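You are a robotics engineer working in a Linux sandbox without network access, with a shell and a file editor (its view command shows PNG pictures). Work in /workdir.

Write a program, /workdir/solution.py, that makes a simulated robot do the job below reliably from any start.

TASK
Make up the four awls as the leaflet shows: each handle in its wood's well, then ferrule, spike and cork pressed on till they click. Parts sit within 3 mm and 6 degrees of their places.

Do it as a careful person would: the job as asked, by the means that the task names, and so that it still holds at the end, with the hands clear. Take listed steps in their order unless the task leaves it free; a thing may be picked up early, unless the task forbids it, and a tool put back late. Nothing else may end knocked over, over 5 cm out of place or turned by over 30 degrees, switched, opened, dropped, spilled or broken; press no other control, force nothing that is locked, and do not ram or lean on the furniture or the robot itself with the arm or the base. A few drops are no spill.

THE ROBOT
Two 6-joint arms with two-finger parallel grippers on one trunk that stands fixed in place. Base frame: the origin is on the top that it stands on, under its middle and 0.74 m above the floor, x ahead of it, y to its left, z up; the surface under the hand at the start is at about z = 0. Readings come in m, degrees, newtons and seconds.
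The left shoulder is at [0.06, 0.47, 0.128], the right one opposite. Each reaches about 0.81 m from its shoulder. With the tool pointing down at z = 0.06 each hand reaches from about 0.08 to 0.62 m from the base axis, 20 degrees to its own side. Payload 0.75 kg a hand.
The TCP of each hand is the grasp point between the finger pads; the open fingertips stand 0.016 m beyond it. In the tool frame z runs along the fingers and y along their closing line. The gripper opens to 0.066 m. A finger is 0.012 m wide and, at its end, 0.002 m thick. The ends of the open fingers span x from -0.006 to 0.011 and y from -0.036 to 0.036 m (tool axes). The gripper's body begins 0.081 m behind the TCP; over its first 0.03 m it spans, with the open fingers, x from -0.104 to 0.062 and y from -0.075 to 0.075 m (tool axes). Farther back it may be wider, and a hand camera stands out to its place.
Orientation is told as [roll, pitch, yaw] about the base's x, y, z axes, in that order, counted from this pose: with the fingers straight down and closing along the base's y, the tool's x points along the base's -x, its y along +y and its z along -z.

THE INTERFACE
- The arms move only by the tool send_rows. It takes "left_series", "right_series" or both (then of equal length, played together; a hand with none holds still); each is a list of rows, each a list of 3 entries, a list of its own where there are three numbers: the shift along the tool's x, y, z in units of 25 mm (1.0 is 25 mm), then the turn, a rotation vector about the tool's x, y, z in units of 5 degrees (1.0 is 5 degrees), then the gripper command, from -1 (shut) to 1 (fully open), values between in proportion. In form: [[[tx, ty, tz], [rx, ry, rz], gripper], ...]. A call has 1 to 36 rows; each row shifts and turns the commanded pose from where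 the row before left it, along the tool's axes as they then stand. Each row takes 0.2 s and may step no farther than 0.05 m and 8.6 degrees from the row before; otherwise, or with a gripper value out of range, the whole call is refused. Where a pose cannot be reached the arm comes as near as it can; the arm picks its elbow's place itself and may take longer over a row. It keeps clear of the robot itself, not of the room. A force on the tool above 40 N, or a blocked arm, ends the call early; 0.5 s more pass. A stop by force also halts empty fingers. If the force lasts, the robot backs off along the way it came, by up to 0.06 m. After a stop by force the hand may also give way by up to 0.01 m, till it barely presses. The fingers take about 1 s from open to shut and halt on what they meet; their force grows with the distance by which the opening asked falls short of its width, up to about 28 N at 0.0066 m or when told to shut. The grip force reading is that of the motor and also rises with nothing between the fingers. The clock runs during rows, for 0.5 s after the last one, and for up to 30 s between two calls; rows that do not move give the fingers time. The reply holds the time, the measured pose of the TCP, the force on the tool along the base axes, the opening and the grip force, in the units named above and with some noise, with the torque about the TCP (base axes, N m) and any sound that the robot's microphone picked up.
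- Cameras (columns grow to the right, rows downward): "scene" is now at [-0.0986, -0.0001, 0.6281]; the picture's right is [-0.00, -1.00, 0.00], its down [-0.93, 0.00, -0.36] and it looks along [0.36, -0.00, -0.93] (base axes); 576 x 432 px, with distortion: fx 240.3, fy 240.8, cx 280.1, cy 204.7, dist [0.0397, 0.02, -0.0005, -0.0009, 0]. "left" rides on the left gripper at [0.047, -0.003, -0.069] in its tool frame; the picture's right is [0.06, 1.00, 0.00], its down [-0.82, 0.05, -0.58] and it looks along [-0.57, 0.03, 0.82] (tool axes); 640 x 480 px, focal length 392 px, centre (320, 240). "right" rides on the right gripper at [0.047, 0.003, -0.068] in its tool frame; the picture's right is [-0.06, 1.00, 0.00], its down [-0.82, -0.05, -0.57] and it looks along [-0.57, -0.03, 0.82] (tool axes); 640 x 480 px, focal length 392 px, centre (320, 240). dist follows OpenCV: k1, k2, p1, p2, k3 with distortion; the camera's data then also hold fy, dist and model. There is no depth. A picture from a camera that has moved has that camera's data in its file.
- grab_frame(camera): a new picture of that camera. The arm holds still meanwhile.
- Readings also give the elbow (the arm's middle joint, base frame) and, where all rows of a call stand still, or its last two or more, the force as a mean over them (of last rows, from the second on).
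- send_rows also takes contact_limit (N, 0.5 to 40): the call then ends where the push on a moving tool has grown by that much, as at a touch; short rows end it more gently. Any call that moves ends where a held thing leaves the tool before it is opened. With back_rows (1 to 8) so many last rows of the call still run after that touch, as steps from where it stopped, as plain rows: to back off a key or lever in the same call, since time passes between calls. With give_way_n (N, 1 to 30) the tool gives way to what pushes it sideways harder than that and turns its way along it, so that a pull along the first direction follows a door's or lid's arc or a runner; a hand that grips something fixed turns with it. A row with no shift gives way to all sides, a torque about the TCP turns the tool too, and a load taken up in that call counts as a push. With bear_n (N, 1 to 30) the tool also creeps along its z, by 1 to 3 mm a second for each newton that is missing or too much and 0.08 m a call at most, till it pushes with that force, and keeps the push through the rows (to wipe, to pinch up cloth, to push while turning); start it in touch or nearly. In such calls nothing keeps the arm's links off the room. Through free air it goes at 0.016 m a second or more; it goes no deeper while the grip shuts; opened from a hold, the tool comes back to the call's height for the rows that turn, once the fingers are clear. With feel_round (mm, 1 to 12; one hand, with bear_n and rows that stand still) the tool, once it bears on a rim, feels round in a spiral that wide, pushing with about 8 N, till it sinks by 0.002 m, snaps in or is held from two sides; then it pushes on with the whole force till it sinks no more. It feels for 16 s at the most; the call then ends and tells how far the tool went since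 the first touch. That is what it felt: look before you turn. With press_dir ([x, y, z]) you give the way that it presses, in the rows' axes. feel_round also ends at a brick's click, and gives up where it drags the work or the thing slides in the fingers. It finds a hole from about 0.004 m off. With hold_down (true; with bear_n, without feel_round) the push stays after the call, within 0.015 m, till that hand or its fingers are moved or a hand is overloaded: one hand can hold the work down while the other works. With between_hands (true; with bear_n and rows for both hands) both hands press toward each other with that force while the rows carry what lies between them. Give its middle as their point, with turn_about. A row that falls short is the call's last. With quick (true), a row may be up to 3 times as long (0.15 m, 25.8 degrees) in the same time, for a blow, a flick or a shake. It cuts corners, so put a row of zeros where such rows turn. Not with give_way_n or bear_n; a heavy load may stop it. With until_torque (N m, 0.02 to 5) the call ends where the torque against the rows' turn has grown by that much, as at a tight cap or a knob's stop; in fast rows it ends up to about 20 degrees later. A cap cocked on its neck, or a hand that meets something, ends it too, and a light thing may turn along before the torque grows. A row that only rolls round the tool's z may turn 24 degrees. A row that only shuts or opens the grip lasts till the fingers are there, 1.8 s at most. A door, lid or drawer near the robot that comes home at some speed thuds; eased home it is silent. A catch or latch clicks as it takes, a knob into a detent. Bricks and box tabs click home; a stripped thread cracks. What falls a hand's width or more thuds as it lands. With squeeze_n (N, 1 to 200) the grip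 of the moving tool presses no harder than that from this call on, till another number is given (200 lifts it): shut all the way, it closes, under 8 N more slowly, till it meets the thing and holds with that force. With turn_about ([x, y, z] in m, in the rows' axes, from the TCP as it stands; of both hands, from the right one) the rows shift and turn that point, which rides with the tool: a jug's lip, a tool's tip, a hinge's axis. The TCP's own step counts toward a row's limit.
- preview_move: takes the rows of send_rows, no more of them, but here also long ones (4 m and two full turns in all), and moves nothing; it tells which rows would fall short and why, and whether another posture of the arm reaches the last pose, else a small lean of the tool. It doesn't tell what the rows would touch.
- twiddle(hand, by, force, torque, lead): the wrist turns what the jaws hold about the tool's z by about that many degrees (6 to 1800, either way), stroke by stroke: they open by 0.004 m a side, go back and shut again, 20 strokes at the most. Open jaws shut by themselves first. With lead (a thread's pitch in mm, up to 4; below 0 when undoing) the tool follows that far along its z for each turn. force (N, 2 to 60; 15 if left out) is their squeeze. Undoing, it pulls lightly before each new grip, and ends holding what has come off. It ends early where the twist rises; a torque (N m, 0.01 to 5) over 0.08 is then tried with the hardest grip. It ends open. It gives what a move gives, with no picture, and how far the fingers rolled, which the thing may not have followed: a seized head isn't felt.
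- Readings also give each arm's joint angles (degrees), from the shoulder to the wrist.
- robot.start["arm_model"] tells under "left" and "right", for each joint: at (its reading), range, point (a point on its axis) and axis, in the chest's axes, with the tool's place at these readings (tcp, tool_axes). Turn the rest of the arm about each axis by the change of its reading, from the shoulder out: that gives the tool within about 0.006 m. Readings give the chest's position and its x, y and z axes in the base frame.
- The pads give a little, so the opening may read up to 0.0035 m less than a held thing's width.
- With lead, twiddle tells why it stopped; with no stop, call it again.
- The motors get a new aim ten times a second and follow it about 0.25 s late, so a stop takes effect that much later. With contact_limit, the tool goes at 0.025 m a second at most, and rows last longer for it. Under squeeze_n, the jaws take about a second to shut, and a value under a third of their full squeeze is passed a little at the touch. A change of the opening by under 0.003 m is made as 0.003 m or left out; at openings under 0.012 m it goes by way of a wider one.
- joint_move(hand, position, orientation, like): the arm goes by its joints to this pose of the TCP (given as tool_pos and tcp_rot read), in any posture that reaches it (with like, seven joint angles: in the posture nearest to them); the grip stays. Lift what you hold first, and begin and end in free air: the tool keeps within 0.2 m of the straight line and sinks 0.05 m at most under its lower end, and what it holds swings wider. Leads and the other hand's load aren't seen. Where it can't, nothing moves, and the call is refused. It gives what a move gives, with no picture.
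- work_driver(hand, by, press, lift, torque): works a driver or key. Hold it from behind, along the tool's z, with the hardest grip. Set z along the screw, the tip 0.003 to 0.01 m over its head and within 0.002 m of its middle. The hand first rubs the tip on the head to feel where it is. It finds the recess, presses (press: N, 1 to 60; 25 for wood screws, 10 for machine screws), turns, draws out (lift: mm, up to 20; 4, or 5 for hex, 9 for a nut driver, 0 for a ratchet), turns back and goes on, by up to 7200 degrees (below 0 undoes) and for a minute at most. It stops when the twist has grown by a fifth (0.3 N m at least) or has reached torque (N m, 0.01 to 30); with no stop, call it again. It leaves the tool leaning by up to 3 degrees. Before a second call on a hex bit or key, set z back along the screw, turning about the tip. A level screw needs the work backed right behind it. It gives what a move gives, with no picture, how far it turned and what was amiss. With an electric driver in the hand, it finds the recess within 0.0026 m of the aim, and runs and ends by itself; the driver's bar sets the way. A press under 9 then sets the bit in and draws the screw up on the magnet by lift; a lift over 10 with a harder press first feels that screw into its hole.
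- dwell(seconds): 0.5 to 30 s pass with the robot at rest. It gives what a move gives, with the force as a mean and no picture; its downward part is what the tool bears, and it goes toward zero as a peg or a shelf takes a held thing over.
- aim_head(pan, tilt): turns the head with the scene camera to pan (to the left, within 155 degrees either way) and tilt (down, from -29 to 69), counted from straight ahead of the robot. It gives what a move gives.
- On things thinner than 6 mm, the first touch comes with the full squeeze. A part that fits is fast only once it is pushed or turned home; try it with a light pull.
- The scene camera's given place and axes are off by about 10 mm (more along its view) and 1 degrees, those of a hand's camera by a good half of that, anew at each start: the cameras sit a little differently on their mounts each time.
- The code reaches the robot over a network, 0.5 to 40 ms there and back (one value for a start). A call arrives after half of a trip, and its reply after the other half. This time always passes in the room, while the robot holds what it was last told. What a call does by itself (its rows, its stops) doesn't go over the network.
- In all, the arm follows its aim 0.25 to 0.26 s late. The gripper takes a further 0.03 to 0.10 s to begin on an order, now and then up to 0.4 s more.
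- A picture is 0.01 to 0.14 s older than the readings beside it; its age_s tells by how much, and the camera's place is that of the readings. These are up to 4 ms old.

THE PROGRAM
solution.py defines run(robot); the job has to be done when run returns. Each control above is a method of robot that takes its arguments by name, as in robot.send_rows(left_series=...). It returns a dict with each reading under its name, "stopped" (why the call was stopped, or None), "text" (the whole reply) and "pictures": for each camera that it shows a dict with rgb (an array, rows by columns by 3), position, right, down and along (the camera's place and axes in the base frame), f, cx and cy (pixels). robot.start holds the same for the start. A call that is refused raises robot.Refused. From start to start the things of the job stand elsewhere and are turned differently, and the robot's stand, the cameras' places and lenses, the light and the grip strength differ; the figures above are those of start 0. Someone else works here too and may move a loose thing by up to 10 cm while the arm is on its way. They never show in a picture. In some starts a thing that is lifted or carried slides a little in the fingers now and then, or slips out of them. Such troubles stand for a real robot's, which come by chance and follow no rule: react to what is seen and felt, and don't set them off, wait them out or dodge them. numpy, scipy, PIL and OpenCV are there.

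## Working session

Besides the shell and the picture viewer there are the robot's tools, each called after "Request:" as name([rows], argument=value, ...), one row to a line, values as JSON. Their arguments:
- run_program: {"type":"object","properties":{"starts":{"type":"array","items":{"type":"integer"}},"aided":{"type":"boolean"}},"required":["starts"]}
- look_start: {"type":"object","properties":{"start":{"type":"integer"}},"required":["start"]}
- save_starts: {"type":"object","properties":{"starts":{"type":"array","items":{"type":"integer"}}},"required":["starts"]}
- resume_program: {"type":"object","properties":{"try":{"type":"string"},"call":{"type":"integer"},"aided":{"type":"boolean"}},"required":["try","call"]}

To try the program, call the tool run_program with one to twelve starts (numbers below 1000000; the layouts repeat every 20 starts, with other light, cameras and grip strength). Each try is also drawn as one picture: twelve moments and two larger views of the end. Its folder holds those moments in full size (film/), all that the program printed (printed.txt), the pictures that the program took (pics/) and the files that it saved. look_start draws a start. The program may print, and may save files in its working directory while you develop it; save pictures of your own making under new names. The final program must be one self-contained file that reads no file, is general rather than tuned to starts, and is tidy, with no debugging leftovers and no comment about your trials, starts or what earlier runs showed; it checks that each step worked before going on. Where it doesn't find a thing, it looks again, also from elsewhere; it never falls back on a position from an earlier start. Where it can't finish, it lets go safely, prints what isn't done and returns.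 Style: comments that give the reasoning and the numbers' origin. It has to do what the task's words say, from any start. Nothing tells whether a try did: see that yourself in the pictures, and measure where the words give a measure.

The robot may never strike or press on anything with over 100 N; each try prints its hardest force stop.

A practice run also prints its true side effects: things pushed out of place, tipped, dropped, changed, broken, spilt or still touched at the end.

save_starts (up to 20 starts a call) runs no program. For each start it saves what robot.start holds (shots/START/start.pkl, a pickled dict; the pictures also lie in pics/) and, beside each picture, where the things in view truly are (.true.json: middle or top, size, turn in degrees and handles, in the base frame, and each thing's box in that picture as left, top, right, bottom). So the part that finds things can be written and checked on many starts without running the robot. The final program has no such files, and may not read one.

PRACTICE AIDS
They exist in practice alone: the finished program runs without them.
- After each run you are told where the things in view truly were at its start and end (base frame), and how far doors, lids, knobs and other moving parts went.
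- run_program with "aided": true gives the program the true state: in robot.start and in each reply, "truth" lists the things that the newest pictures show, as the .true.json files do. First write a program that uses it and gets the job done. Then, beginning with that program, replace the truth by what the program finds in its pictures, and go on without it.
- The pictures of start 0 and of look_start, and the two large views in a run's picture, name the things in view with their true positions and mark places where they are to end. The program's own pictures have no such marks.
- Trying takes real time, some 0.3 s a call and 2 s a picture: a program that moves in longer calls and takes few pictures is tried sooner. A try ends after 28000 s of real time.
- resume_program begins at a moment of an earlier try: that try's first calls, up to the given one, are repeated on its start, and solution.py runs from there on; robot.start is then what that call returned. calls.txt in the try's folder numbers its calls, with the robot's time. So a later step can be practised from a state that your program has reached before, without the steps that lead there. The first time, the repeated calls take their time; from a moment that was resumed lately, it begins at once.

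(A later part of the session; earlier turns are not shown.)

```bash
cd /workdir && cat src/h_plan.py
```

```text
# ---------------------------------------------------------------- planning grips

# The point of the pads that meets a part's axis: 4 mm from the tips, which then clear the table
# when they take a lying cork.
PAD, TIP = np.array([[3, 0, 12], [3, 0, 16.4]]) * MM
SLANTS = np.radians(np.arange(-150, 151, 5))  # of the fingers against a part's axis
SPINS = pose(R=about(Z, np.radians(np.arange(0, 360, 10))))  # of the hand round that axis
HOVER = 5 * MM  # a part is lined up this far above where it enters
SOFT_LIMITS = np.radians([4, 12, 12, 12, 12, 12])  # joints are better kept this far inside their limits
RELAY = 3.5  # the cost of setting a part down and taking it again

# Which arm takes a part, and at what pose; ways lists the stops that may follow, each with what it leaves to pay.
Plan = namedtuple("Plan", "part arm T ways")


class Stop(Body):
    """A place for a part: its pose there, in the frame of what it then sits in, and whether it is to stay."""

    def __init__(self, kind, T, parent=None, final=False, wood=None, spins=SPINS):
        super().__init__(kind.shape, T, parent)
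        self.depth = kind.entry - kind.home if parent else 0
        self.final, self.wood, self.spins = final, wood, spins

    @property
    def mouth(self):
        """Where the part's foot enters."""
        return apply(self.world, UP * self.depth)


def holds(station, slants=SLANTS, point=PAD):
    """Tool poses, in a part's frame, that put a point of the tool on its axis."""
    R = attitude(0, slants)
    return pose(station * UP - (R @ np.asarray(point)[..., None])[..., 0], R)


def grips(kind):
    """The holds by which a part can be carried. Fingers that come from a handle's foot would shut on its collar."""
    return holds(kind.station, SLANTS[np.abs(SLANTS) < (97 if kind is HANDLES else 180) * DEG])


def off_ground(T, opening, part):
    """Tool poses, raised where need be for the fingertips (10 by 2 mm) to clear what a part rests on."""
    lowest = apply(T, TIP)[..., 2] - np.abs(T[..., 2, :2]) @ [5 * MM, opening / 2 + 2 * MM]
    return shifted(T, np.maximum(0, part.shape.lowest(part.world) + 0.8 * MM - lowest)[..., None] * UP)


def way_back(T):
    """The empty hand comes and goes midway between straight up and the camera's line of sight, so
    that the place stays in view."""
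    return unit(UP + T[..., :3, :3] @ [0.57, 0, -0.82])


def way_in(T):
    """From where a held part comes to hover over its place; it stays short of the next awl."""
    return 0.045 * UP + 0.025 * unit(T[..., :3, :3] @ [0.57, 0, -0.82]) * [1, 1, 0]


class Planner:
    """Chooses arm, grip and way for a part. Most parts go straight to their awl. Where no arm reaches
    both places, or a lying part points the wrong way, it is set down in between and taken again."""

    def __init__(self, bench):
        self.bench, self.room, self.arms = bench, bench.room, bench.arms
        self.failed = []  # arm and tool pose of each attempt that has not worked
        self.margin = 0  # more room that is wanted at a place on the table, when planning far ahead

    def rate(self, arm, kind, stop, hold, opening, skip):
        """For each hold: the cost of the best tool pose that gives it at the stop, and that pose. The closing line
        stays within 11 degrees of level. Leaning more than some 60 degrees, the wrist cannot line a part up."""
        T = off_ground(stop.world @ stop.spins @ hold[:, None], opening, stop)
        lean, roll = np.arctan2(-T[..., 2, 0], -T[..., 2, 2]), np.abs(T[..., 2, 1])
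        cost = (lean / ((35 if stop.parent else 55) * DEG)) ** 2 + (roll / 0.2) ** 2
        cost[(roll > 0.2) | (lean < -62 * DEG) | (lean > 66 * DEG)] = np.inf
        cost[cost < np.inf] += self.rate_poses(arm, kind, stop, T[cost < np.inf], opening, skip)
        return cost.min(1), T[np.arange(len(hold)), cost.argmin(1)]

    def rate_poses(self, arm, kind, stop, T, opening, skip):
        """What counts against tool poses and the ways to them: joints near their limits, little room, a hidden stop,
        and likeness to an attempt that has failed."""
        rise = (stop.depth + HOVER) * UP
        way = np.stack([T] + [shifted(T, d) for d in (0.03 * way_back(T), 0.09 * way_back(T), rise, rise + way_in(T))])
        q = arm.solve(way)
        spare = arm.spare(q).min(0)
        cost = 1.5 * (np.maximum(0, 1 - spare / SOFT_LIMITS) ** 2).sum(-1) + 0.2 * (q[0, :, 5] / 2) ** 2
        usable = (spare.min(-1) > 0) & (np.ptp(q, axis=0).max(-1) < 45 * DEG)
        gap, least = np.where(usable, 1.0, 0), 1 * MM + (0 if stop.parent else self.margin)
        for angles in q:
            usable = gap > least
            if not usable.any():
                return np.inf
            gap[usable] = np.minimum(gap[usable], self.room.clearance(arm, angles[usable], opening, skip, landing=True))
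        eyes = apply(way[1:3, usable].reshape(-1, 4, 4), arm.camera.T[:3, 3])
        target = apply(stop.world, kind.middle if stop.parent is None else UP * max(stop.depth + 2 * MM, kind.middle[2]))
        for body in self.room.fixtures + self.bench.parts:
            if body not in skip and length(body.world[:3, 3] - target) < 0.25:
                cost[usable] += body.hides(target, eyes).reshape(2, -1).sum(0)
        for used, before in self.failed:
            alike = (used is arm) * np.exp(-2 * ((T - before)[:, :3, :3] ** 2).sum((1, 2)))
            cost += (length((T - before)[:, :3, 3]) < 0.025) * (0.4 + 1.5 * alike)
        return cost + np.where(gap > least, 3 * np.maximum(0, 1 - gap / 0.016) ** 2, np.inf)

    def rate_stop(self, arm, part, stop, hold):
        opening = arm.opening + LEEWAY if part is arm.held else part.kind.opening
        return self.rate(arm, part.kind, stop, hold, opening, self.bench.company(stop.parent) + [part])

    def elbow_room(self, part, spots):
        """How far spots on the table are from the robot, the furniture and the other parts."""
        others = [other.balls(other.world) for other in self.bench.parts if other is not part]
        balls = np.vstack([self.room.robot_balls(None, False)] + others)
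        gaps = [(length(spots[..., None, :2] - balls[:, :2]) - balls[:, 3]).min(-1)]
        for body in self.room.solids:
            gaps += [solid.distance(apply(inverse(body.world), spots * [1, 1, 0] + 0.01 * UP)) for solid in body.shape.solids]
        return np.min(gaps, axis=0)

    def resting(self, part):
        """The stop at which a part is now. Close to a wall it is taken 3 mm off its middle; shutting draws it away."""
        if part.parent:
            return Stop(part.kind, part.T, part.parent)
        shifts = np.vstack([np.zeros(3), 3 * MM * heading(np.radians(np.arange(0, 360, 30)))])
        return Stop(part.kind, shifted(part.T, shifts[np.minimum(self.elbow_room(part, part.middle + shifts), 0.018).argmax()]))

    def relays(self, part, goals):
        """Where a part may be set down on its way: on free table, or a spike in another handle or the block."""
        kind, stops = part.kind, []
        lying = kind is CORKS or part.slope < 75 * DEG  # a fallen part may have to be turned before it can be set up
        if kind is SPIKES:
            stops = [Stop(kind, place.T, place.parent) for place in self.bench.vacancies(kind)
                     if all(place.parent is not goal.parent for goal in goals)]
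        spots = grid(np.arange(0.1, 0.5, 0.0125), np.arange(-0.35, 0.4, 0.0125), [0])
        free = self.elbow_room(part, spots) - lying * (kind.shape.height / 2 - 0.012)
        # Roomy spots near the middle, where both arms reach, come first; each further one keeps its distance.
        cost = length(spots - [0.24, 0, 0]) + 3 * np.maximum(0, 0.06 - free) + 9 * (free < 0.035)
        for count in range(18 if lying else 8):
            spot = spots[cost.argmin()]
            cost += 9 * (length(spots - spot) < 0.04 + 0.004 * count)
            if count < 8 and kind is not SPIKES:
                stops.append(Stop(kind, pose(spot), spins=SPINS[::2]))
            if lying:
                azimuths = np.radians(np.arange(15 * (count % 2), 360, 30))
                stops += [Stop(kind, kind.on_side(spot, a), spins=SPINS[::18]) for a in azimuths]
        return stops

    def prospects(self, parts, others, ends):
        """Shortest ways from where the parts are, through other stops. ends tells, by goal and stop, what it costs to be left
        there. Returns what is then still to pay by goal and stop, and by part, goal, arm and hold; and the tool poses."""
        stops = [(part, self.resting(part)) for part in parts] + [(parts[0], stop) for stop in others]
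        rated = [[self.rate_stop(arm, part, stop, grips(part.kind)) for arm in self.arms] for part, stop in stops]
        costs, poses = (np.array([[entry[k] for entry in both] for both in rated]) for k in (0, 1))
        remains, count = ends, len(parts)
        for _ in range(3):
            in_hand = (costs + remains[..., None, None])[:, count:].min(1, initial=np.inf)
            remains = np.minimum(ends, RELAY + (costs + in_hand[:, None]).min((2, 3)))
        return remains, costs[:count, None] + in_hand, poses[:count]

    def choose_grip(self, parts, goals, early):
        """Pairs like parts with goals so that all of them cost least, and returns the plan for the cheapest pair; it has no
        arm if none is within reach. Early means that the spikes, which will be in the way, have yet to go on: then there
        is a plan only for a part that had better be moved before."""
        unsuited = np.where([[goal.wood == part.wood for goal in goals] for part in parts], 0, np.inf)
        now = future = list(self.bench.parts)
        if early:
            future = [part for part in now if part.kind is not SPIKES]
            future += [Part(kind, pose(UP * kind.home), goal.parent) for goal in goals for kind in (SPIKES, CORKS)]
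        for relayed in (False, True):
            stops = (self.relays(parts[0], goals) if relayed else []) + goals
            ends = np.where(np.eye(len(parts + stops))[-len(goals):], 0, np.inf)
            self.bench.parts[:], self.margin = future, early * 5 * MM
            try:
                remains, totals, poses = self.prospects(parts, stops, ends)
            finally:
                self.bench.parts[:], self.margin = now, 0
            if early and relayed:
                stops, later = stops[:-len(goals)], remains[:, :-len(goals)]
                remains, totals, poses = self.prospects(parts, stops, later - (np.arange(later.shape[1]) < len(parts)))
            costs = remains[:, :len(parts)].T + unsuited
            pairs = list(zip(*linear_sum_assignment(np.minimum(costs, 100))))
            if max(costs[pair] for pair in pairs) < 2 * RELAY + 2:
                break
        note('costs', np.minimum(costs - RELAY, 99).ravel(), len(stops))  #D
        if early:
            pairs = [(p, g) for p, g in pairs if relayed and (costs[p, g] == np.inf or costs[p, g] < later[g, p] - 1.01)]
            if not pairs:
                return None
        p, g = min(pairs, key=lambda pair: totals[pair].min() + unsuited[pair])
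        a, h = np.unravel_index(totals[p, g].argmin(), totals.shape[2:])
        note('plan', parts[p].kind.name, parts[p].middle / MM, self.arms[a].side, '%.2f' % totals[p, g].min(), 5 * (h - len(grips(parts[p].kind)) // 2), 'to', goals[g].world[:2, 3] / MM)  #D
        arm = self.arms[a] if costs[p, g] < np.inf else None
        return Plan(parts[p], arm, poses[p, a, h], list(zip(remains[g, len(parts):], stops)))

    def choose_stop(self, arm, ways):
        """Where the held part goes next, as it really sits in the fingers, and the tool's pose there. If none of the
        planned ways will do, it is set down at any relay."""
        part, best = arm.held, (np.inf,)
        hold = inverse(part.T)
        hold = pose(R=about(Z, np.pi / 2 - azimuth_of(hold[:3, 1]))) @ hold  # so that one spin is exactly level
        for remains, stop in sorted(ways + [(10 * RELAY, stop) for stop in self.relays(part, [])], key=lambda way: way[0]):
            barred = getattr(stop.parent, "wedged", False) or (part.makeshift and stop.world[2, 2] > 0.5)
            if remains < best[0] and not barred:
                [cost], [T] = self.rate_stop(arm, part, stop, hold[None])
                if cost + remains < best[0]:
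                    best = cost + remains, stop, T
        if best[0] == np.inf:
            raise Setback("there was no place within reach for the " + part.kind.name)
        note('stop', best[1].final, best[1].world[:3, 3] / MM, best[1].world[:3, 2], '%.2f' % best[0], 'q', arm.solve(best[2]) / DEG)  #D
        return best[1:]

    def choose_pinch(self, part):
        """The arm and tool pose for gripping a part that stays where it is."""
        rated = [(arm, *self.rate_stop(arm, part, self.resting(part), grips(part.kind))) for arm in self.arms]
        arm, costs, T = min(rated, key=lambda entry: entry[1].min())
        if costs.min() == np.inf:
            raise Setback(f"the {part.kind.name} was out of reach")
        return arm, T[costs.argmin()]

    def choose_makeshift(self, part):
        """A long part that lies where it cannot be gripped is pinched anywhere along it, if need be askew: the fingers,
        10 mm wide, turn it as they shut. Returns the arm, its pose and its opening."""
        rest, skews, options = self.resting(part), np.radians([0, 20, 35, 50, 60]), []
        for (station, width), skew, arm in product(part.kind.pinches, np.r_[skews, -skews[1:]], self.arms):
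            opening = width / np.cos(skew) + 0.01 * abs(np.tan(skew)) + LEEWAY
            if opening < arm.WIDEST:
                askew = holds(station) @ pose(PAD, about(Z, skew)) @ pose(-PAD)
                costs, T = self.rate(arm, part.kind, rest, askew, opening, [part])
                options += [(costs[k] + 2 * skew ** 2, arm, T[k], opening) for k in np.flatnonzero(costs < np.inf)]
        for cost, arm, T, opening in sorted(options, key=lambda option: option[0]):
            way = arm.solve(shifted(T, np.outer([0, 0.01, 0.02, 0.03], way_back(T))))
            if self.room.clearance(arm, way, opening, landing=True).min() > 1 * MM:  # of the part itself, too
                note('makeshift', arm.side, cost, apply(inverse(part.world), apply(T, PAD)) / MM, 'skew', np.arcsin(T[:3, 1] @ part.world[:3, 2]) / DEG, T[:3, 2], opening / MM)  #D
                return arm, T, opening
        raise Setback(f"the {part.kind.name} was out of reach")

    def choose_drag(self, part):
        """Any other part that cannot be taken is pinched any way round, and drawn along the table to where it can be
        taken, however it then points. Returns the arm, its pose and opening, and the shift."""
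        kind, rest = part.kind, self.resting(part).T
        opening = 2 * kind.shape.radius + 0.021  # a cork measures 12 mm more across its corners
        middle, azimuth, balls = apply(rest, kind.middle), azimuth_of(rest[:3, 2]), part.balls(rest)
        pinches = []
        for arm, frame in product(self.arms, pose(middle) @ SPINS):
            costs, T = self.rate(arm, kind, Stop(kind, rest, spins=(inverse(rest) @ frame)[None]), holds(0), opening, [part])
            pinches += [(costs[k], arm, T[k]) for k in costs.argsort()[:3] if costs[k] < np.inf]
        pinches.sort(key=lambda pinch: pinch[0])
        best = (np.inf,)
        for distance, bearing in grid((0.02, 0.04, 0.07, 0.1), np.radians(np.arange(0, 360, 30))):
            path = np.linspace(0, 1, 9)[:, None] * distance * heading(bearing)
            gaps = (self.elbow_room(part, balls[:, :3] + path[:, None]) - balls[:, 3]).min(1)
            if gaps[-1] < 5 * MM or gaps.min() < min(gaps[0], 5 * MM) - 0.5 * MM:
                continue
            lying = [Stop(kind, kind.on_side(middle + path[-1], azimuth + a)) for a in np.radians([0, 45, 90, 135])]
            after = 2 * np.mean([min(5, *(self.rate_stop(arm, part, stop, grips(kind))[0].min() for arm in self.arms))
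                                 for stop in lying])
            for cost, arm, T in pinches:
                if cost + after + 10 * distance >= best[0]:
                    break
                q = arm.solve(shifted(T, path[2:]))
                if arm.spare(q).min() > 0 and self.room.clearance(arm, q, opening, [part], landing=True).min() > 3 * MM:
                    best = cost + after + 10 * distance, arm, T, opening, path[-1]
        if best[0] == np.inf:
            raise Setback(f"the {kind.name} was out of reach")
        note('drag', best[1].side, best[0], best[2][:3, 2], best[4] / MM)  #D
        return best[1:]

    def choose_press(self, part):
        """The arm, tool pose, point of the tool and opening for pressing a part home. The pads alone would
        slip: so the fingertips bear on a ferrule's rim (astride the tenon) or on a cork's top, and a
        spike is pinched where it tapers."""
        kind, slants = part.kind, SLANTS[np.abs(SLANTS) < 60 * DEG]
        point = np.outer(4 * np.tanh(slants / (3 * DEG)), [MM, 0, 0]) + TIP  # the tips' lower edge
        station, opening = kind.shape.height + 1 * MM, 13.2 * MM if kind is FERRULES else 4 * MM
        if kind is SPIKES:
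            point, station, opening = np.tile(PAD, (len(slants), 1)), 83 * MM, kind.opening
        stop, options = Stop(kind, pose(UP * kind.home), part.parent), []
        stop.depth = 0
        for arm in self.arms:
            cost, T = self.rate(arm, kind, stop, holds(station, slants, point), opening, self.bench.company(part.parent))
            cost += 0.3 * np.abs(arm.solve(T) - arm.q).max(1)
            options.append((cost.min(), arm, T[cost.argmin()], point[cost.argmin()], opening))
            note('press plan', arm.side, cost.min(), slants[cost.argmin()] / DEG)  #D
        best = min(options, key=lambda option: option[0])
        if best[0] == np.inf:
            raise Setback(f"the {kind.name} could not be reached for pressing")
        return best[1:]
```

```bash
cd /workdir && cat src/g_bench.py
```

```text
# ---------------------------------------------------------------- what is on the table

def grid(*axes):
    return np.stack(np.meshgrid(*axes, indexing="ij"), -1).reshape(-1, len(axes))


class Bench:
    """What is known of the table, and the looking that keeps it up to date."""

    def __init__(self, robot):
        self.robot, self.calibration, self.parts = robot, Calibration(), []
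        self.arms = [Arm(robot, side, self.calibration) for side in ("left", "right")]
        self.rack = self.calibration.rack
        self.leaflet, self.labels = Body(LEAFLET, np.eye(4), self.rack), Body(LABELS, np.eye(4), self.rack)
        self.room, self.leaflet_fits = Room(self.arms, [], self.parts), []
        self.woods = []  # as the wells' labels name them
        self.last_place = {}  # for each kind, where one was last missed
        self.missed = set()  # the kinds of which one has gone missing, and may have fallen
        # The block and what stands in it, for as long as its place is not known.
        self.block = Part(HOLDER, np.eye(4))
        self.stock = [self.block] + [Part(SPIKES, pose(hole), self.block) for hole in BLOCK_HOLES]

    def of_kind(self, kind):
        return [part for part in self.parts if part.kind is kind]

    def loose(self):
        """The parts that stand or lie on the table."""
        return [part for part in self.parts if part.parent is None and part is not self.block]

    def wanting(self, kind):
        """The awls whose next part is of this kind."""
        return [handle for handle in self.of_kind(HANDLES)
                if handle.seated and sum(part.clicked for part in self.riders(handle)) == STEPS.index(kind) - 1]

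    def vacancies(self, kind):
        """A part for each empty place in the rack, the awls and the block that one of this kind can sit in."""
        known = self.of_kind(kind)
        if kind is HANDLES:
            taken = [part.wood for part in known]
            return [Part(kind, self.socket(wood), self.rack, wood) for wood in self.woods if wood not in taken]
        places = [Part(kind, pose(UP * kind.home), handle) for handle in self.wanting(kind)]
        if kind is SPIKES:
            places += [Part(kind, pose(hole), block) for block in self.of_kind(HOLDER) for hole in BLOCK_HOLES]
        return [place for place in places if all(length(place.middle - part.middle) > 0.015 for part in known)]

    def riders(self, body):
        """The parts that are this body or ride on it."""
        return [part for part in self.parts if part.rides_on(body)]

    def company(self, base):
        """The awl that a part is put on, with all that is on it: the fingers have to come close to those."""
        return self.riders(base) if getattr(base, "kind", None) is HANDLES else []

    def blockers(self, arm):
        return [arm.hand] + self.room.fixtures + self.parts

    def socket(self, wood):
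        """The pose, on the rack, of a handle that stands in this wood's well."""
        return pose(WELLS[self.woods.index(wood)] - UP * HANDLES.entry)

    def forget(self, part):
        self.last_place[part.kind] = part.middle
        note('forget', part.kind.name, part.middle / MM)  #D
        if part is self.block:
            self.stock = self.riders(part)
        self.missed.add(part.kind)
        for rider in self.riders(part):
            self.parts.remove(rider)

    # ---- getting to know the robot and the rack

    def draw_back(self):
        """Straight back toward the shoulders is safe whatever stands ahead."""
        for arm in self.arms:
            arm.slide(arm.chain.shoulder + 0.24 * heading(arm.q[0]) + 0.15 * UP - arm.hand.T[:3, 3], step=0.03)
            arm.get_in_step()

    def prepare(self):
        """Finds the rack and the leaflet, calibrates the arms and reads the labels."""
        for arm in self.arms:
            self.room.park(arm)
        for pan, tilt in ((0, 60), (0, 68), (15, 55), (-15, 55), (0, 45)):
            self.robot.aim_head(pan=pan, tilt=tilt)
            shot = self.robot.grab_frame(camera="scene")["pictures"]["scene"]
            found = find_rack(Picture(shot, Body(None, camera_pose(shot))))
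            if found:
                break
        else:
            raise Setback("the rack and the leaflet were not found")
        self.calibration.place_rack(found[0])
        self.leaflet.T = found[1]
        self.room.fixtures = [self.rack, self.leaflet, Body(WALLS, pose(found[1][:3, 3] * [1, 0, 1]), self.rack)]
        likeness = sum(self.calibrate(arm) for arm in self.arms)
        orders = sorted((likeness[range(4), order].sum(), order) for order in permutations(range(4)))
        if orders[-1][0] - orders[-2][0] < 0.5:
            raise Setback("the labels could not be read")
        self.woods = [list(WOODS)[k] for k in orders[-1][1]]
        self.calibration.fix_rack()
        note('woods', self.woods, 'rack', self.calibration.x[24:] * [1e3, 1e3, 1e3, 57.3], 'leaflet', self.leaflet.T[:3, 3] / MM)  #D

    def calibrate(self, arm):
        """Finds the fingers in the hand's camera, then views the rack from postures as unlike each other
        as can be. Returns what the labels look like in those views."""
        for azimuth, lean in ((0, 0), (-30, -20), (-60, 0), (20, -20)):
            self.room.travel(arm, pose(arm.chain.shoulder + [0.2, 0, 0.14], attitude(arm.outward * azimuth * DEG, lean * DEG)))
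            if arm.find_fingers(arm.picture()):
                break
        else:
            raise Setback("the fingers were not found in the hand's picture")
        azimuth, lean, distance, along = grid(np.arange(-110, 31, 14), np.arange(-30, 41, 10),
                                              (0.22, 0.26, 0.3, 0.34), (0, 0.05, 0.1)).T
        R = attitude(arm.outward * azimuth * DEG, lean * DEG)
        sight = R @ unit(arm.camera.T[:3, 2] - 0.25 * arm.camera.T[:3, 1])  # passes clear of the fingertips
        target = apply(self.rack.T, np.outer(arm.outward * along, [0, 1, 0]) - [0.01, 0, 0])
        T = pose(target - sight * distance[:, None] - R @ arm.camera.T[:3, 3], R)
        q = arm.solve(T)
        usable = (arm.spare(q).min(1) > 3 * DEG) & (T[:, 2, 3] > 0.16) & (sight[:, 2] < -0.5)
        usable[usable] = self.room.clearance(arm, q[usable], arm.WIDEST, landing=True) > 0.05
        novelty, likeness, seen = np.minimum(1, 1.2 - np.abs(lean) / 60), np.zeros((4, 4)), 0
        for _ in range(14):
            k = np.where(usable, novelty - 3 * distance - along, -np.inf).argmax()
            novelty = np.minimum(novelty if seen else 1, length(q - q[k]))
            usable[k] = False
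            self.room.travel(arm, T[k])
            picture = arm.picture()
            before = arm.hand.T  #D
            if self.calibration.update(arm, picture, [arm.hand]):
                likeness += read_labels(picture, self.rack, [arm.hand])
                seen += 1
            note('cal', arm.side, seen, azimuth[k], lean[k], distance[k], twist_to(before, arm.hand.T) * TW)  #D
            if seen == 7:
                break
        if seen < 3:
            raise Setback("the rack was not found in the hand's pictures")
        return likeness

    # ---- looking

    def look(self, arm):
        """A picture from where the hand is. The first in a posture that shows the rack corrects the hand's pose."""
        picture = arm.picture()
        if not arm.corrected:
            before = arm.hand.T  #D
            self.calibration.update(arm, picture, self.blockers(arm))
            note('look', arm.side, arm.corrected, twist_to(before, arm.hand.T) * TW)  #D
        return picture

    def refit(self, body, picture, arm, expected, doubt, slack=0.0, reaches=(6, 4, 3, 2, 2), least=25):
        """Fits a body together with the parts that ride on it, if need be after sliding it by up to slack. A poor fit
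        leaves it where it was. Returns the share of the outline that was found, or None if too little is in view."""
        kept, blockers = body.T, self.blockers(arm)
        views = [(picture, part) for part in [body] + [part for part in self.parts if part.parent is body]]

        def attempt():
            qualities, covariance = fit(views, [(body, expected, doubt)], blockers, reaches)
            count, found, close = np.sum([q.count * np.array([1, q.share, q.closeness]) for q in qualities], axis=0)
            return Quality(found / max(count, 1), count, close / max(count, 1)), body.T, covariance

        quality, T, covariance = attempt()
        if slack and quality.share < 0.9 and quality.count >= (least if quality.share < 0.5 else 2 * least):
            body.T = kept
            lead = max((part for _, part in views), key=lambda part: len(picture.outline(part, blockers)[0]))
            found = picture.search(lead, blockers, slack * picture.f / length(lead.middle - picture.eye), blur=2)[1]
            body.world = shifted(body.world, (found - lead.world)[:3, 3])
            again = attempt()
            note('  slid', body.kind.name, quality.share, again[0].share)  #D
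            if again[0].closeness > quality.closeness + 0.05:
                quality, T, covariance = again
        good = quality.count >= least and quality.share > 0.5
        body.T, body.covariance = (T, covariance) if good else (kept, np.linalg.inv(doubt))
        return quality.share if quality.count >= least else None

    def notice(self, arm, picture, keen):
        """Brings the loose things up to date with a picture."""
        self.see_leaflet(arm, picture)
        # A block that is out of place is left to be found anew.
        shown = [block for block in self.of_kind(HOLDER) if (self.see_block(arm, picture, block) or 1) > 0.82]
        # A part that has gone missing is sought in any pose, until all of its kind sit in something again.
        astray = [kind for kind in STEPS
                  if keen and kind in self.missed and sum(bool(part.parent) for part in self.of_kind(kind)) < 4]
        for kind in astray:
            self.see_vacancies(arm, picture, kind)
        known = [arm.hand] + self.room.fixtures + [part for part in self.parts if part.parent or part in shown]
        props = props_among(known) if astray else []
        backdrop = Backdrop(picture, known + [self.labels], self.room.robot_balls(arm), props)
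        borne_out = []
        for part in [part for part in self.parts if part not in known]:
            seen, stands_out, _ = backdrop.within(part)
            if seen > 0.5 and stands_out < 0.25 and backdrop.in_range(part.middle, picture.eye):
                self.forget(part)
            elif stands_out > 0.8:
                borne_out.append(part)
        options = [(HOLDER, False, 0)]
        for kind in (HANDLES, CORKS, FERRULES):  # in doubt a handle is taken to stand, lest the hand knock it over
            options += [(kind, False, 0)] + keen * [(kind, True, 0 if kind in astray and kind is not HANDLES else 0.25)]
        for part in backdrop.discover(options + (SPIKES in astray) * [(SPIKES, True, 0)], known):
            self.enter(part, borne_out)
            if part.kind is HOLDER:
                self.see_block(arm, picture, self.block)

    def see_leaflet(self, arm, picture):
        """A printed line can pass for its edge, so the middle one of the latest fits counts."""
        doubt = spread([3, 4, 0.01], [0.01, 0.01, 0.5])
        if (self.refit(self.leaflet, picture, arm, self.leaflet.world, doubt, 0, (12, 6, 3, 2), 40) or 0) > 0.5:
            self.leaflet_fits = self.leaflet_fits[-8:] + [self.leaflet.T]
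            self.leaflet.T = sorted(self.leaflet_fits, key=lambda T: T[0, 3])[(len(self.leaflet_fits) - 1) // 2]

    def see_vacancies(self, arm, picture, kind):
        """A part that has slipped from the fingers may have dropped into the place that it came from, or was going to."""
        for part in self.vacancies(kind):
            if len(self.of_kind(kind)) < 4 and length(part.middle - picture.eye) < 0.3:
                share = self.refit(part, picture, arm, part.world, spread([1, 1, 2], 1), 4 * MM, least=40) or 0
                note('vacancy', kind.name, part.middle / MM, share)  #D
                if share > 0.8:
                    part.seated = part.parent is not self.block
                    self.parts.append(part)

    def enter(self, new, borne_out):
        """Adds a thing that was seen, or takes it for a known one. A nearer view counts for more, and a
        poorer one does not move a part whose place it bears out."""
        if new.kind is HOLDER:  # it looks the same either way round
            self.block.T = new.T @ pose(R=about(Z, np.pi * (self.block.T[:3, 0] @ new.T[:3, 0] < 0)))
            self.parts += self.stock
            self.stock = []
            for part in self.loose():  # a corner of it can pass for a cork
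                if BLOCK.solids[0].distance(apply(inverse(new.T), part.middle)) < 4 * MM:
                    self.parts.remove(part)
            note('block', new.middle / MM, azimuth_of(self.block.T[:3, 0]) / DEG, np.r_[new.dbg[0], new.dbg[1], new.dbg[3]])  #D
            return
        for old in self.loose():
            apart = length(old.middle - new.middle)
            same = old.kind is new.kind and old.wood == new.wood and (old.kind.long or apart < 0.014)
            if same or (apart < 0.014 and new.range > old.range):
                if same and (new.range < old.range + 0.08 or (apart > 0.014 and old not in borne_out)):
                    unlike = new.kind is FERRULES and old.T[:3, 2] @ new.T[:3, 2] < -0.5  # its ends look the same
                    old.T, old.range = new.turned_over() if unlike else new.T, new.range
                return
            if apart < 0.014:
                self.forget(old)
        self.parts.append(new)
        note('new', new.kind.name, new.wood, new.middle / MM, new.slope / DEG, np.r_[new.dbg[0], new.dbg[1], new.dbg[3]])  #D

    def see_block(self, arm, picture, block):
        """The block stands on the table, so any height that the fit gives it is the hand's error in this posture."""
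        block.settle(picture.eye, [])
        scale = picture.f * MM / length(block.middle - picture.eye)  # pixels per mm
        reaches = (max(6, 4 * scale), 6, 4, 3, 2, 2)
        return self.refit(block, picture, arm, block.T, spread([3, 3, 1], [0.2, 0.2, 2]), 0.04, reaches, 20)

    def see_awl(self, arm, picture, handle):
        """A handle stands upright on its flat foot, with about a millimetre of play in its well. Its pose also takes up
        the hand's error, which is larger where the rack has not been seen. The pictures from one posture add up."""
        if handle in arm.sighted:
            doubt = np.linalg.inv(handle.covariance + np.linalg.inv(spread([0.3, 0.3, 0.15], 0.06)))
        else:
            handle.T = self.socket(handle.wood)
            for part in self.riders(handle):
                if part.clicked:
                    part.T = pose(UP * part.kind.home)
            doubt = spread([0.8, 0.8, 0.3], 0.2) if arm.corrected else spread([1.5, 1.5, 1], 0.35)
        arm.sighted.add(handle)
        share = self.refit(handle, picture, arm, handle.world, doubt, 4 * MM, (5, 4, 3, 2, 2), 12)
        if share is None:
            return None
        if share < 0.75:
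            share = self.see_wedged(arm, picture, handle, share)
        known, handle.wedged = handle.wedged, share < 0.3 or angle_between(handle.world[:3, 2], UP) > 3 * DEG
        if handle.wedged and not known:
            raise Setback("an awl did not stand upright")
        return share

    def see_wedged(self, arm, picture, handle, upright_share):
        """Pushed aside at its top, an awl can stick at 5 to 8 degrees between the walls of its well. Tries
        whether that fits far better."""
        kept, socket, pivot = (handle.T, handle.covariance), self.rack.T @ self.socket(handle.wood), 14 * MM * UP
        guesses = [socket @ pose(pivot + 1.3 * MM * UP, turn(tilt * heading(azimuth))) @ pose(-pivot)
                   for tilt, azimuth in np.radians(grid((4, 7), np.arange(0, 360, 24)))]
        reach = 2.5 * MM * picture.f / length(handle.middle - picture.eye)
        handle.world = picture.search(handle, self.blockers(arm), reach, guesses, blur=2)[1]
        share = self.refit(handle, picture, arm, shifted(socket, 1.3 * MM * UP), spread(1, 5, pivot=pivot), least=40) or 0
        note('wedged?', upright_share, share, handle.T[:3, 3] / MM, handle.T[:2, 2] / DEG)  #D
        if share > max(0.6, upright_share + 0.12):
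            return share
        handle.T, handle.covariance = kept
        return upright_share

    def see_base(self, arm, picture, base):
        return self.see_block(arm, picture, base) if base.kind is HOLDER else self.see_awl(arm, picture, base)

    def see(self, arm, part, far):
        """Looks at a part that the hand is coming for, and from afar also at what is around it."""
        picture = self.look(arm)
        if far and part.parent is None:
            part.T = picture.search(part, self.blockers(arm), 6 * MM * picture.f / length(part.middle - picture.eye))[1]
        if far:
            self.notice(arm, picture, keen=True)
        if part not in self.parts:
            raise Setback(f"the {part.kind.name} was gone")
        if part.parent is None:
            share, part.range = part.fit_on_table(picture, self.blockers(arm)).share, 0.2
        elif part.kind is HANDLES:
            share = self.see_awl(arm, picture, part)
        else:
            base = self.see_base(arm, picture, part.parent)
            share = self.refit(part, picture, arm, part.world, spread([0.4, 0.4, 0.3], 0.7), 4 * MM)
            note('base', base, 'part', share, (part.T[:3, 3]) / MM, part.T[:2, 2] / DEG)  #D
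            if not far and share is not None:  # it was there a moment ago
                share = max(share, base or 0)
        note('see', part.kind.name, share)  #D
        part.doubts = part.doubts + 1 if share is not None and share < 0.5 else 0
        # A part that sits in something hardly gets away, so it takes more views to give it up.
        if part.doubts > (2 if part.parent else 0):
            self.forget(part)
        if part.doubts:
            raise Setback(f"the {part.kind.name} was not seen")

    def see_held(self, arm, picture):
        """Fits the part between the fingers. It can only shift between the pads and turn about their closing line.
        Each fit starts from the hold, lest errors add up; a part that has left it is sought further down and turned."""
        part, axes = arm.held, arm.hand.T[:3, :3]
        pad, part.T = apply(arm.hand.T, PAD), part.hold
        held = part.world
        doubt = spread([0.7, 0.4, 0.9], [0.6, 0.7, 0.6], axes, pad - held[:3, 3])
        share = self.refit(part, picture, arm, held, doubt, 2.5 * MM, (7 if part.kind is SPIKES else 4, 4, 3, 2, 2))
        if share is not None and (share < 0.7 or length(part.world[:3, 3] - held[:3, 3]) > 2.5 * MM):
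            first, part.T = part.T, part.hold
            # A spike tilted toward the camera looks just like one that has slid along itself, so its tilt is taken on trust.
            swing, down = (0.8 * DEG, -held[:3, 2]) if part.kind is SPIKES else (4 * DEG, -UP)
            guesses = [pose(pad + down * sunk * MM, turn(axes[:, 1] * swing * k)) @ pose(-pad) @ held
                       for sunk in range(-3, 13, 3) for k in range(-4, 5)]
            part.world = picture.search(part, self.blockers(arm), 12, guesses, blur=2)[1]
            slides = np.array([np.r_[5 * MM * down, 0, 0, 0], swing * np.r_[np.cross(axes[:, 1], held[:3, 3] - pad), axes[:, 1]]])
            again = self.refit(part, picture, arm, held, np.linalg.inv(np.linalg.inv(doubt) + slides.T @ slides)) or 0
            note('held searched', share, again)  #D
            share, part.T = (again, part.T) if again > (share - 0.05 if share >= 0.7 else share + 0.1) else (share, first)
            if share > 0.8:
                part.hold = part.T
        note('held', share, twist_to(held, part.world) * TW)  #D
        return share

    def search(self, enough, near=None, most=45):
        """Takes one view after another, each showing most of what has been seen least, until enough()."""
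        if enough():
            return True
        cells = grid(np.arange(-0.06, 0.63, 0.015), np.arange(-0.48, 0.54, 0.015), [0.008])  # at a small part's middle
        weights = np.exp(-(length(cells - self.rack.T[:3, 3]) / 0.45) ** 2)
        if near is not None:
            weights = 0.05 * weights + np.exp(-(length((cells - near)[:, :2]) / 0.12) ** 2)
        views = [view for arm in self.arms for view in self.views(arm, cells)]
        shows = np.array([seen for _, _, seen in views], float)
        for count in range(most):
            effort = np.array([np.abs(arm.solve(T) - arm.q).max() for arm, T, _ in views])
            k = (shows @ weights / (2.5 + effort)).argmax()
            arm, T, seen = views[k]
            weights[seen] *= 0.04
            shows[k] = 0
            arm.set_opening(arm.WIDEST, wait=False)
            self.room.travel(arm, T)
            self.notice(arm, self.look(arm), keen=near is not None or count >= 10)
            if enough():
                return True
        return False

    def views(self, arm, cells):
        """Poses from which a hand can look down on the table, and the cells that each shows."""
        radius, bearing, swing, lean = grid((0.2, 0.3, 0.4, 0.5), np.arange(-72, 5, 15), np.arange(-120, 121, 40), (-25, 0)).T
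        bearing = arm.outward * bearing * DEG
        places = arm.chain.shoulder * [1, 1, 0] + radius[:, None] * heading(bearing) + 0.22 * UP
        T = pose(places, attitude(bearing + swing * DEG, lean * DEG))
        T = T[arm.spare(arm.solve(T)).min(1) > 0]
        T = T[self.room.clearance(arm, arm.solve(T), arm.WIDEST, landing=True) > 0.04]
        fingers, bases = finger_shape(0.05), self.room.robot_balls(arm, False)
        for hand in T:
            camera = hand @ arm.camera.T
            local = apply(inverse(camera), cells)
            seen = (np.abs(local[:, :2]) < local[:, 2:] * [0.72, 0.52]).all(1) & Backdrop.in_range(cells, camera[:3, 3])
            seen &= (length(cells[:, None] - bases[:, :3]) > bases[:, 3]).all(1)
            # Against a wall of its own colour a cork does not show: the table has to be what lies behind it.
            behind = camera[:3, 3] + (cells + 0.015 * UP - camera[:3, 3]) * camera[2, 3] / (camera[2, 3] - 0.023)
            for body, points in product([Body(fingers, hand)] + self.room.solids, (cells, behind)):
                seen[seen] = ~body.hides(camera[:3, 3], points[seen])
            yield arm, hand, seen
```

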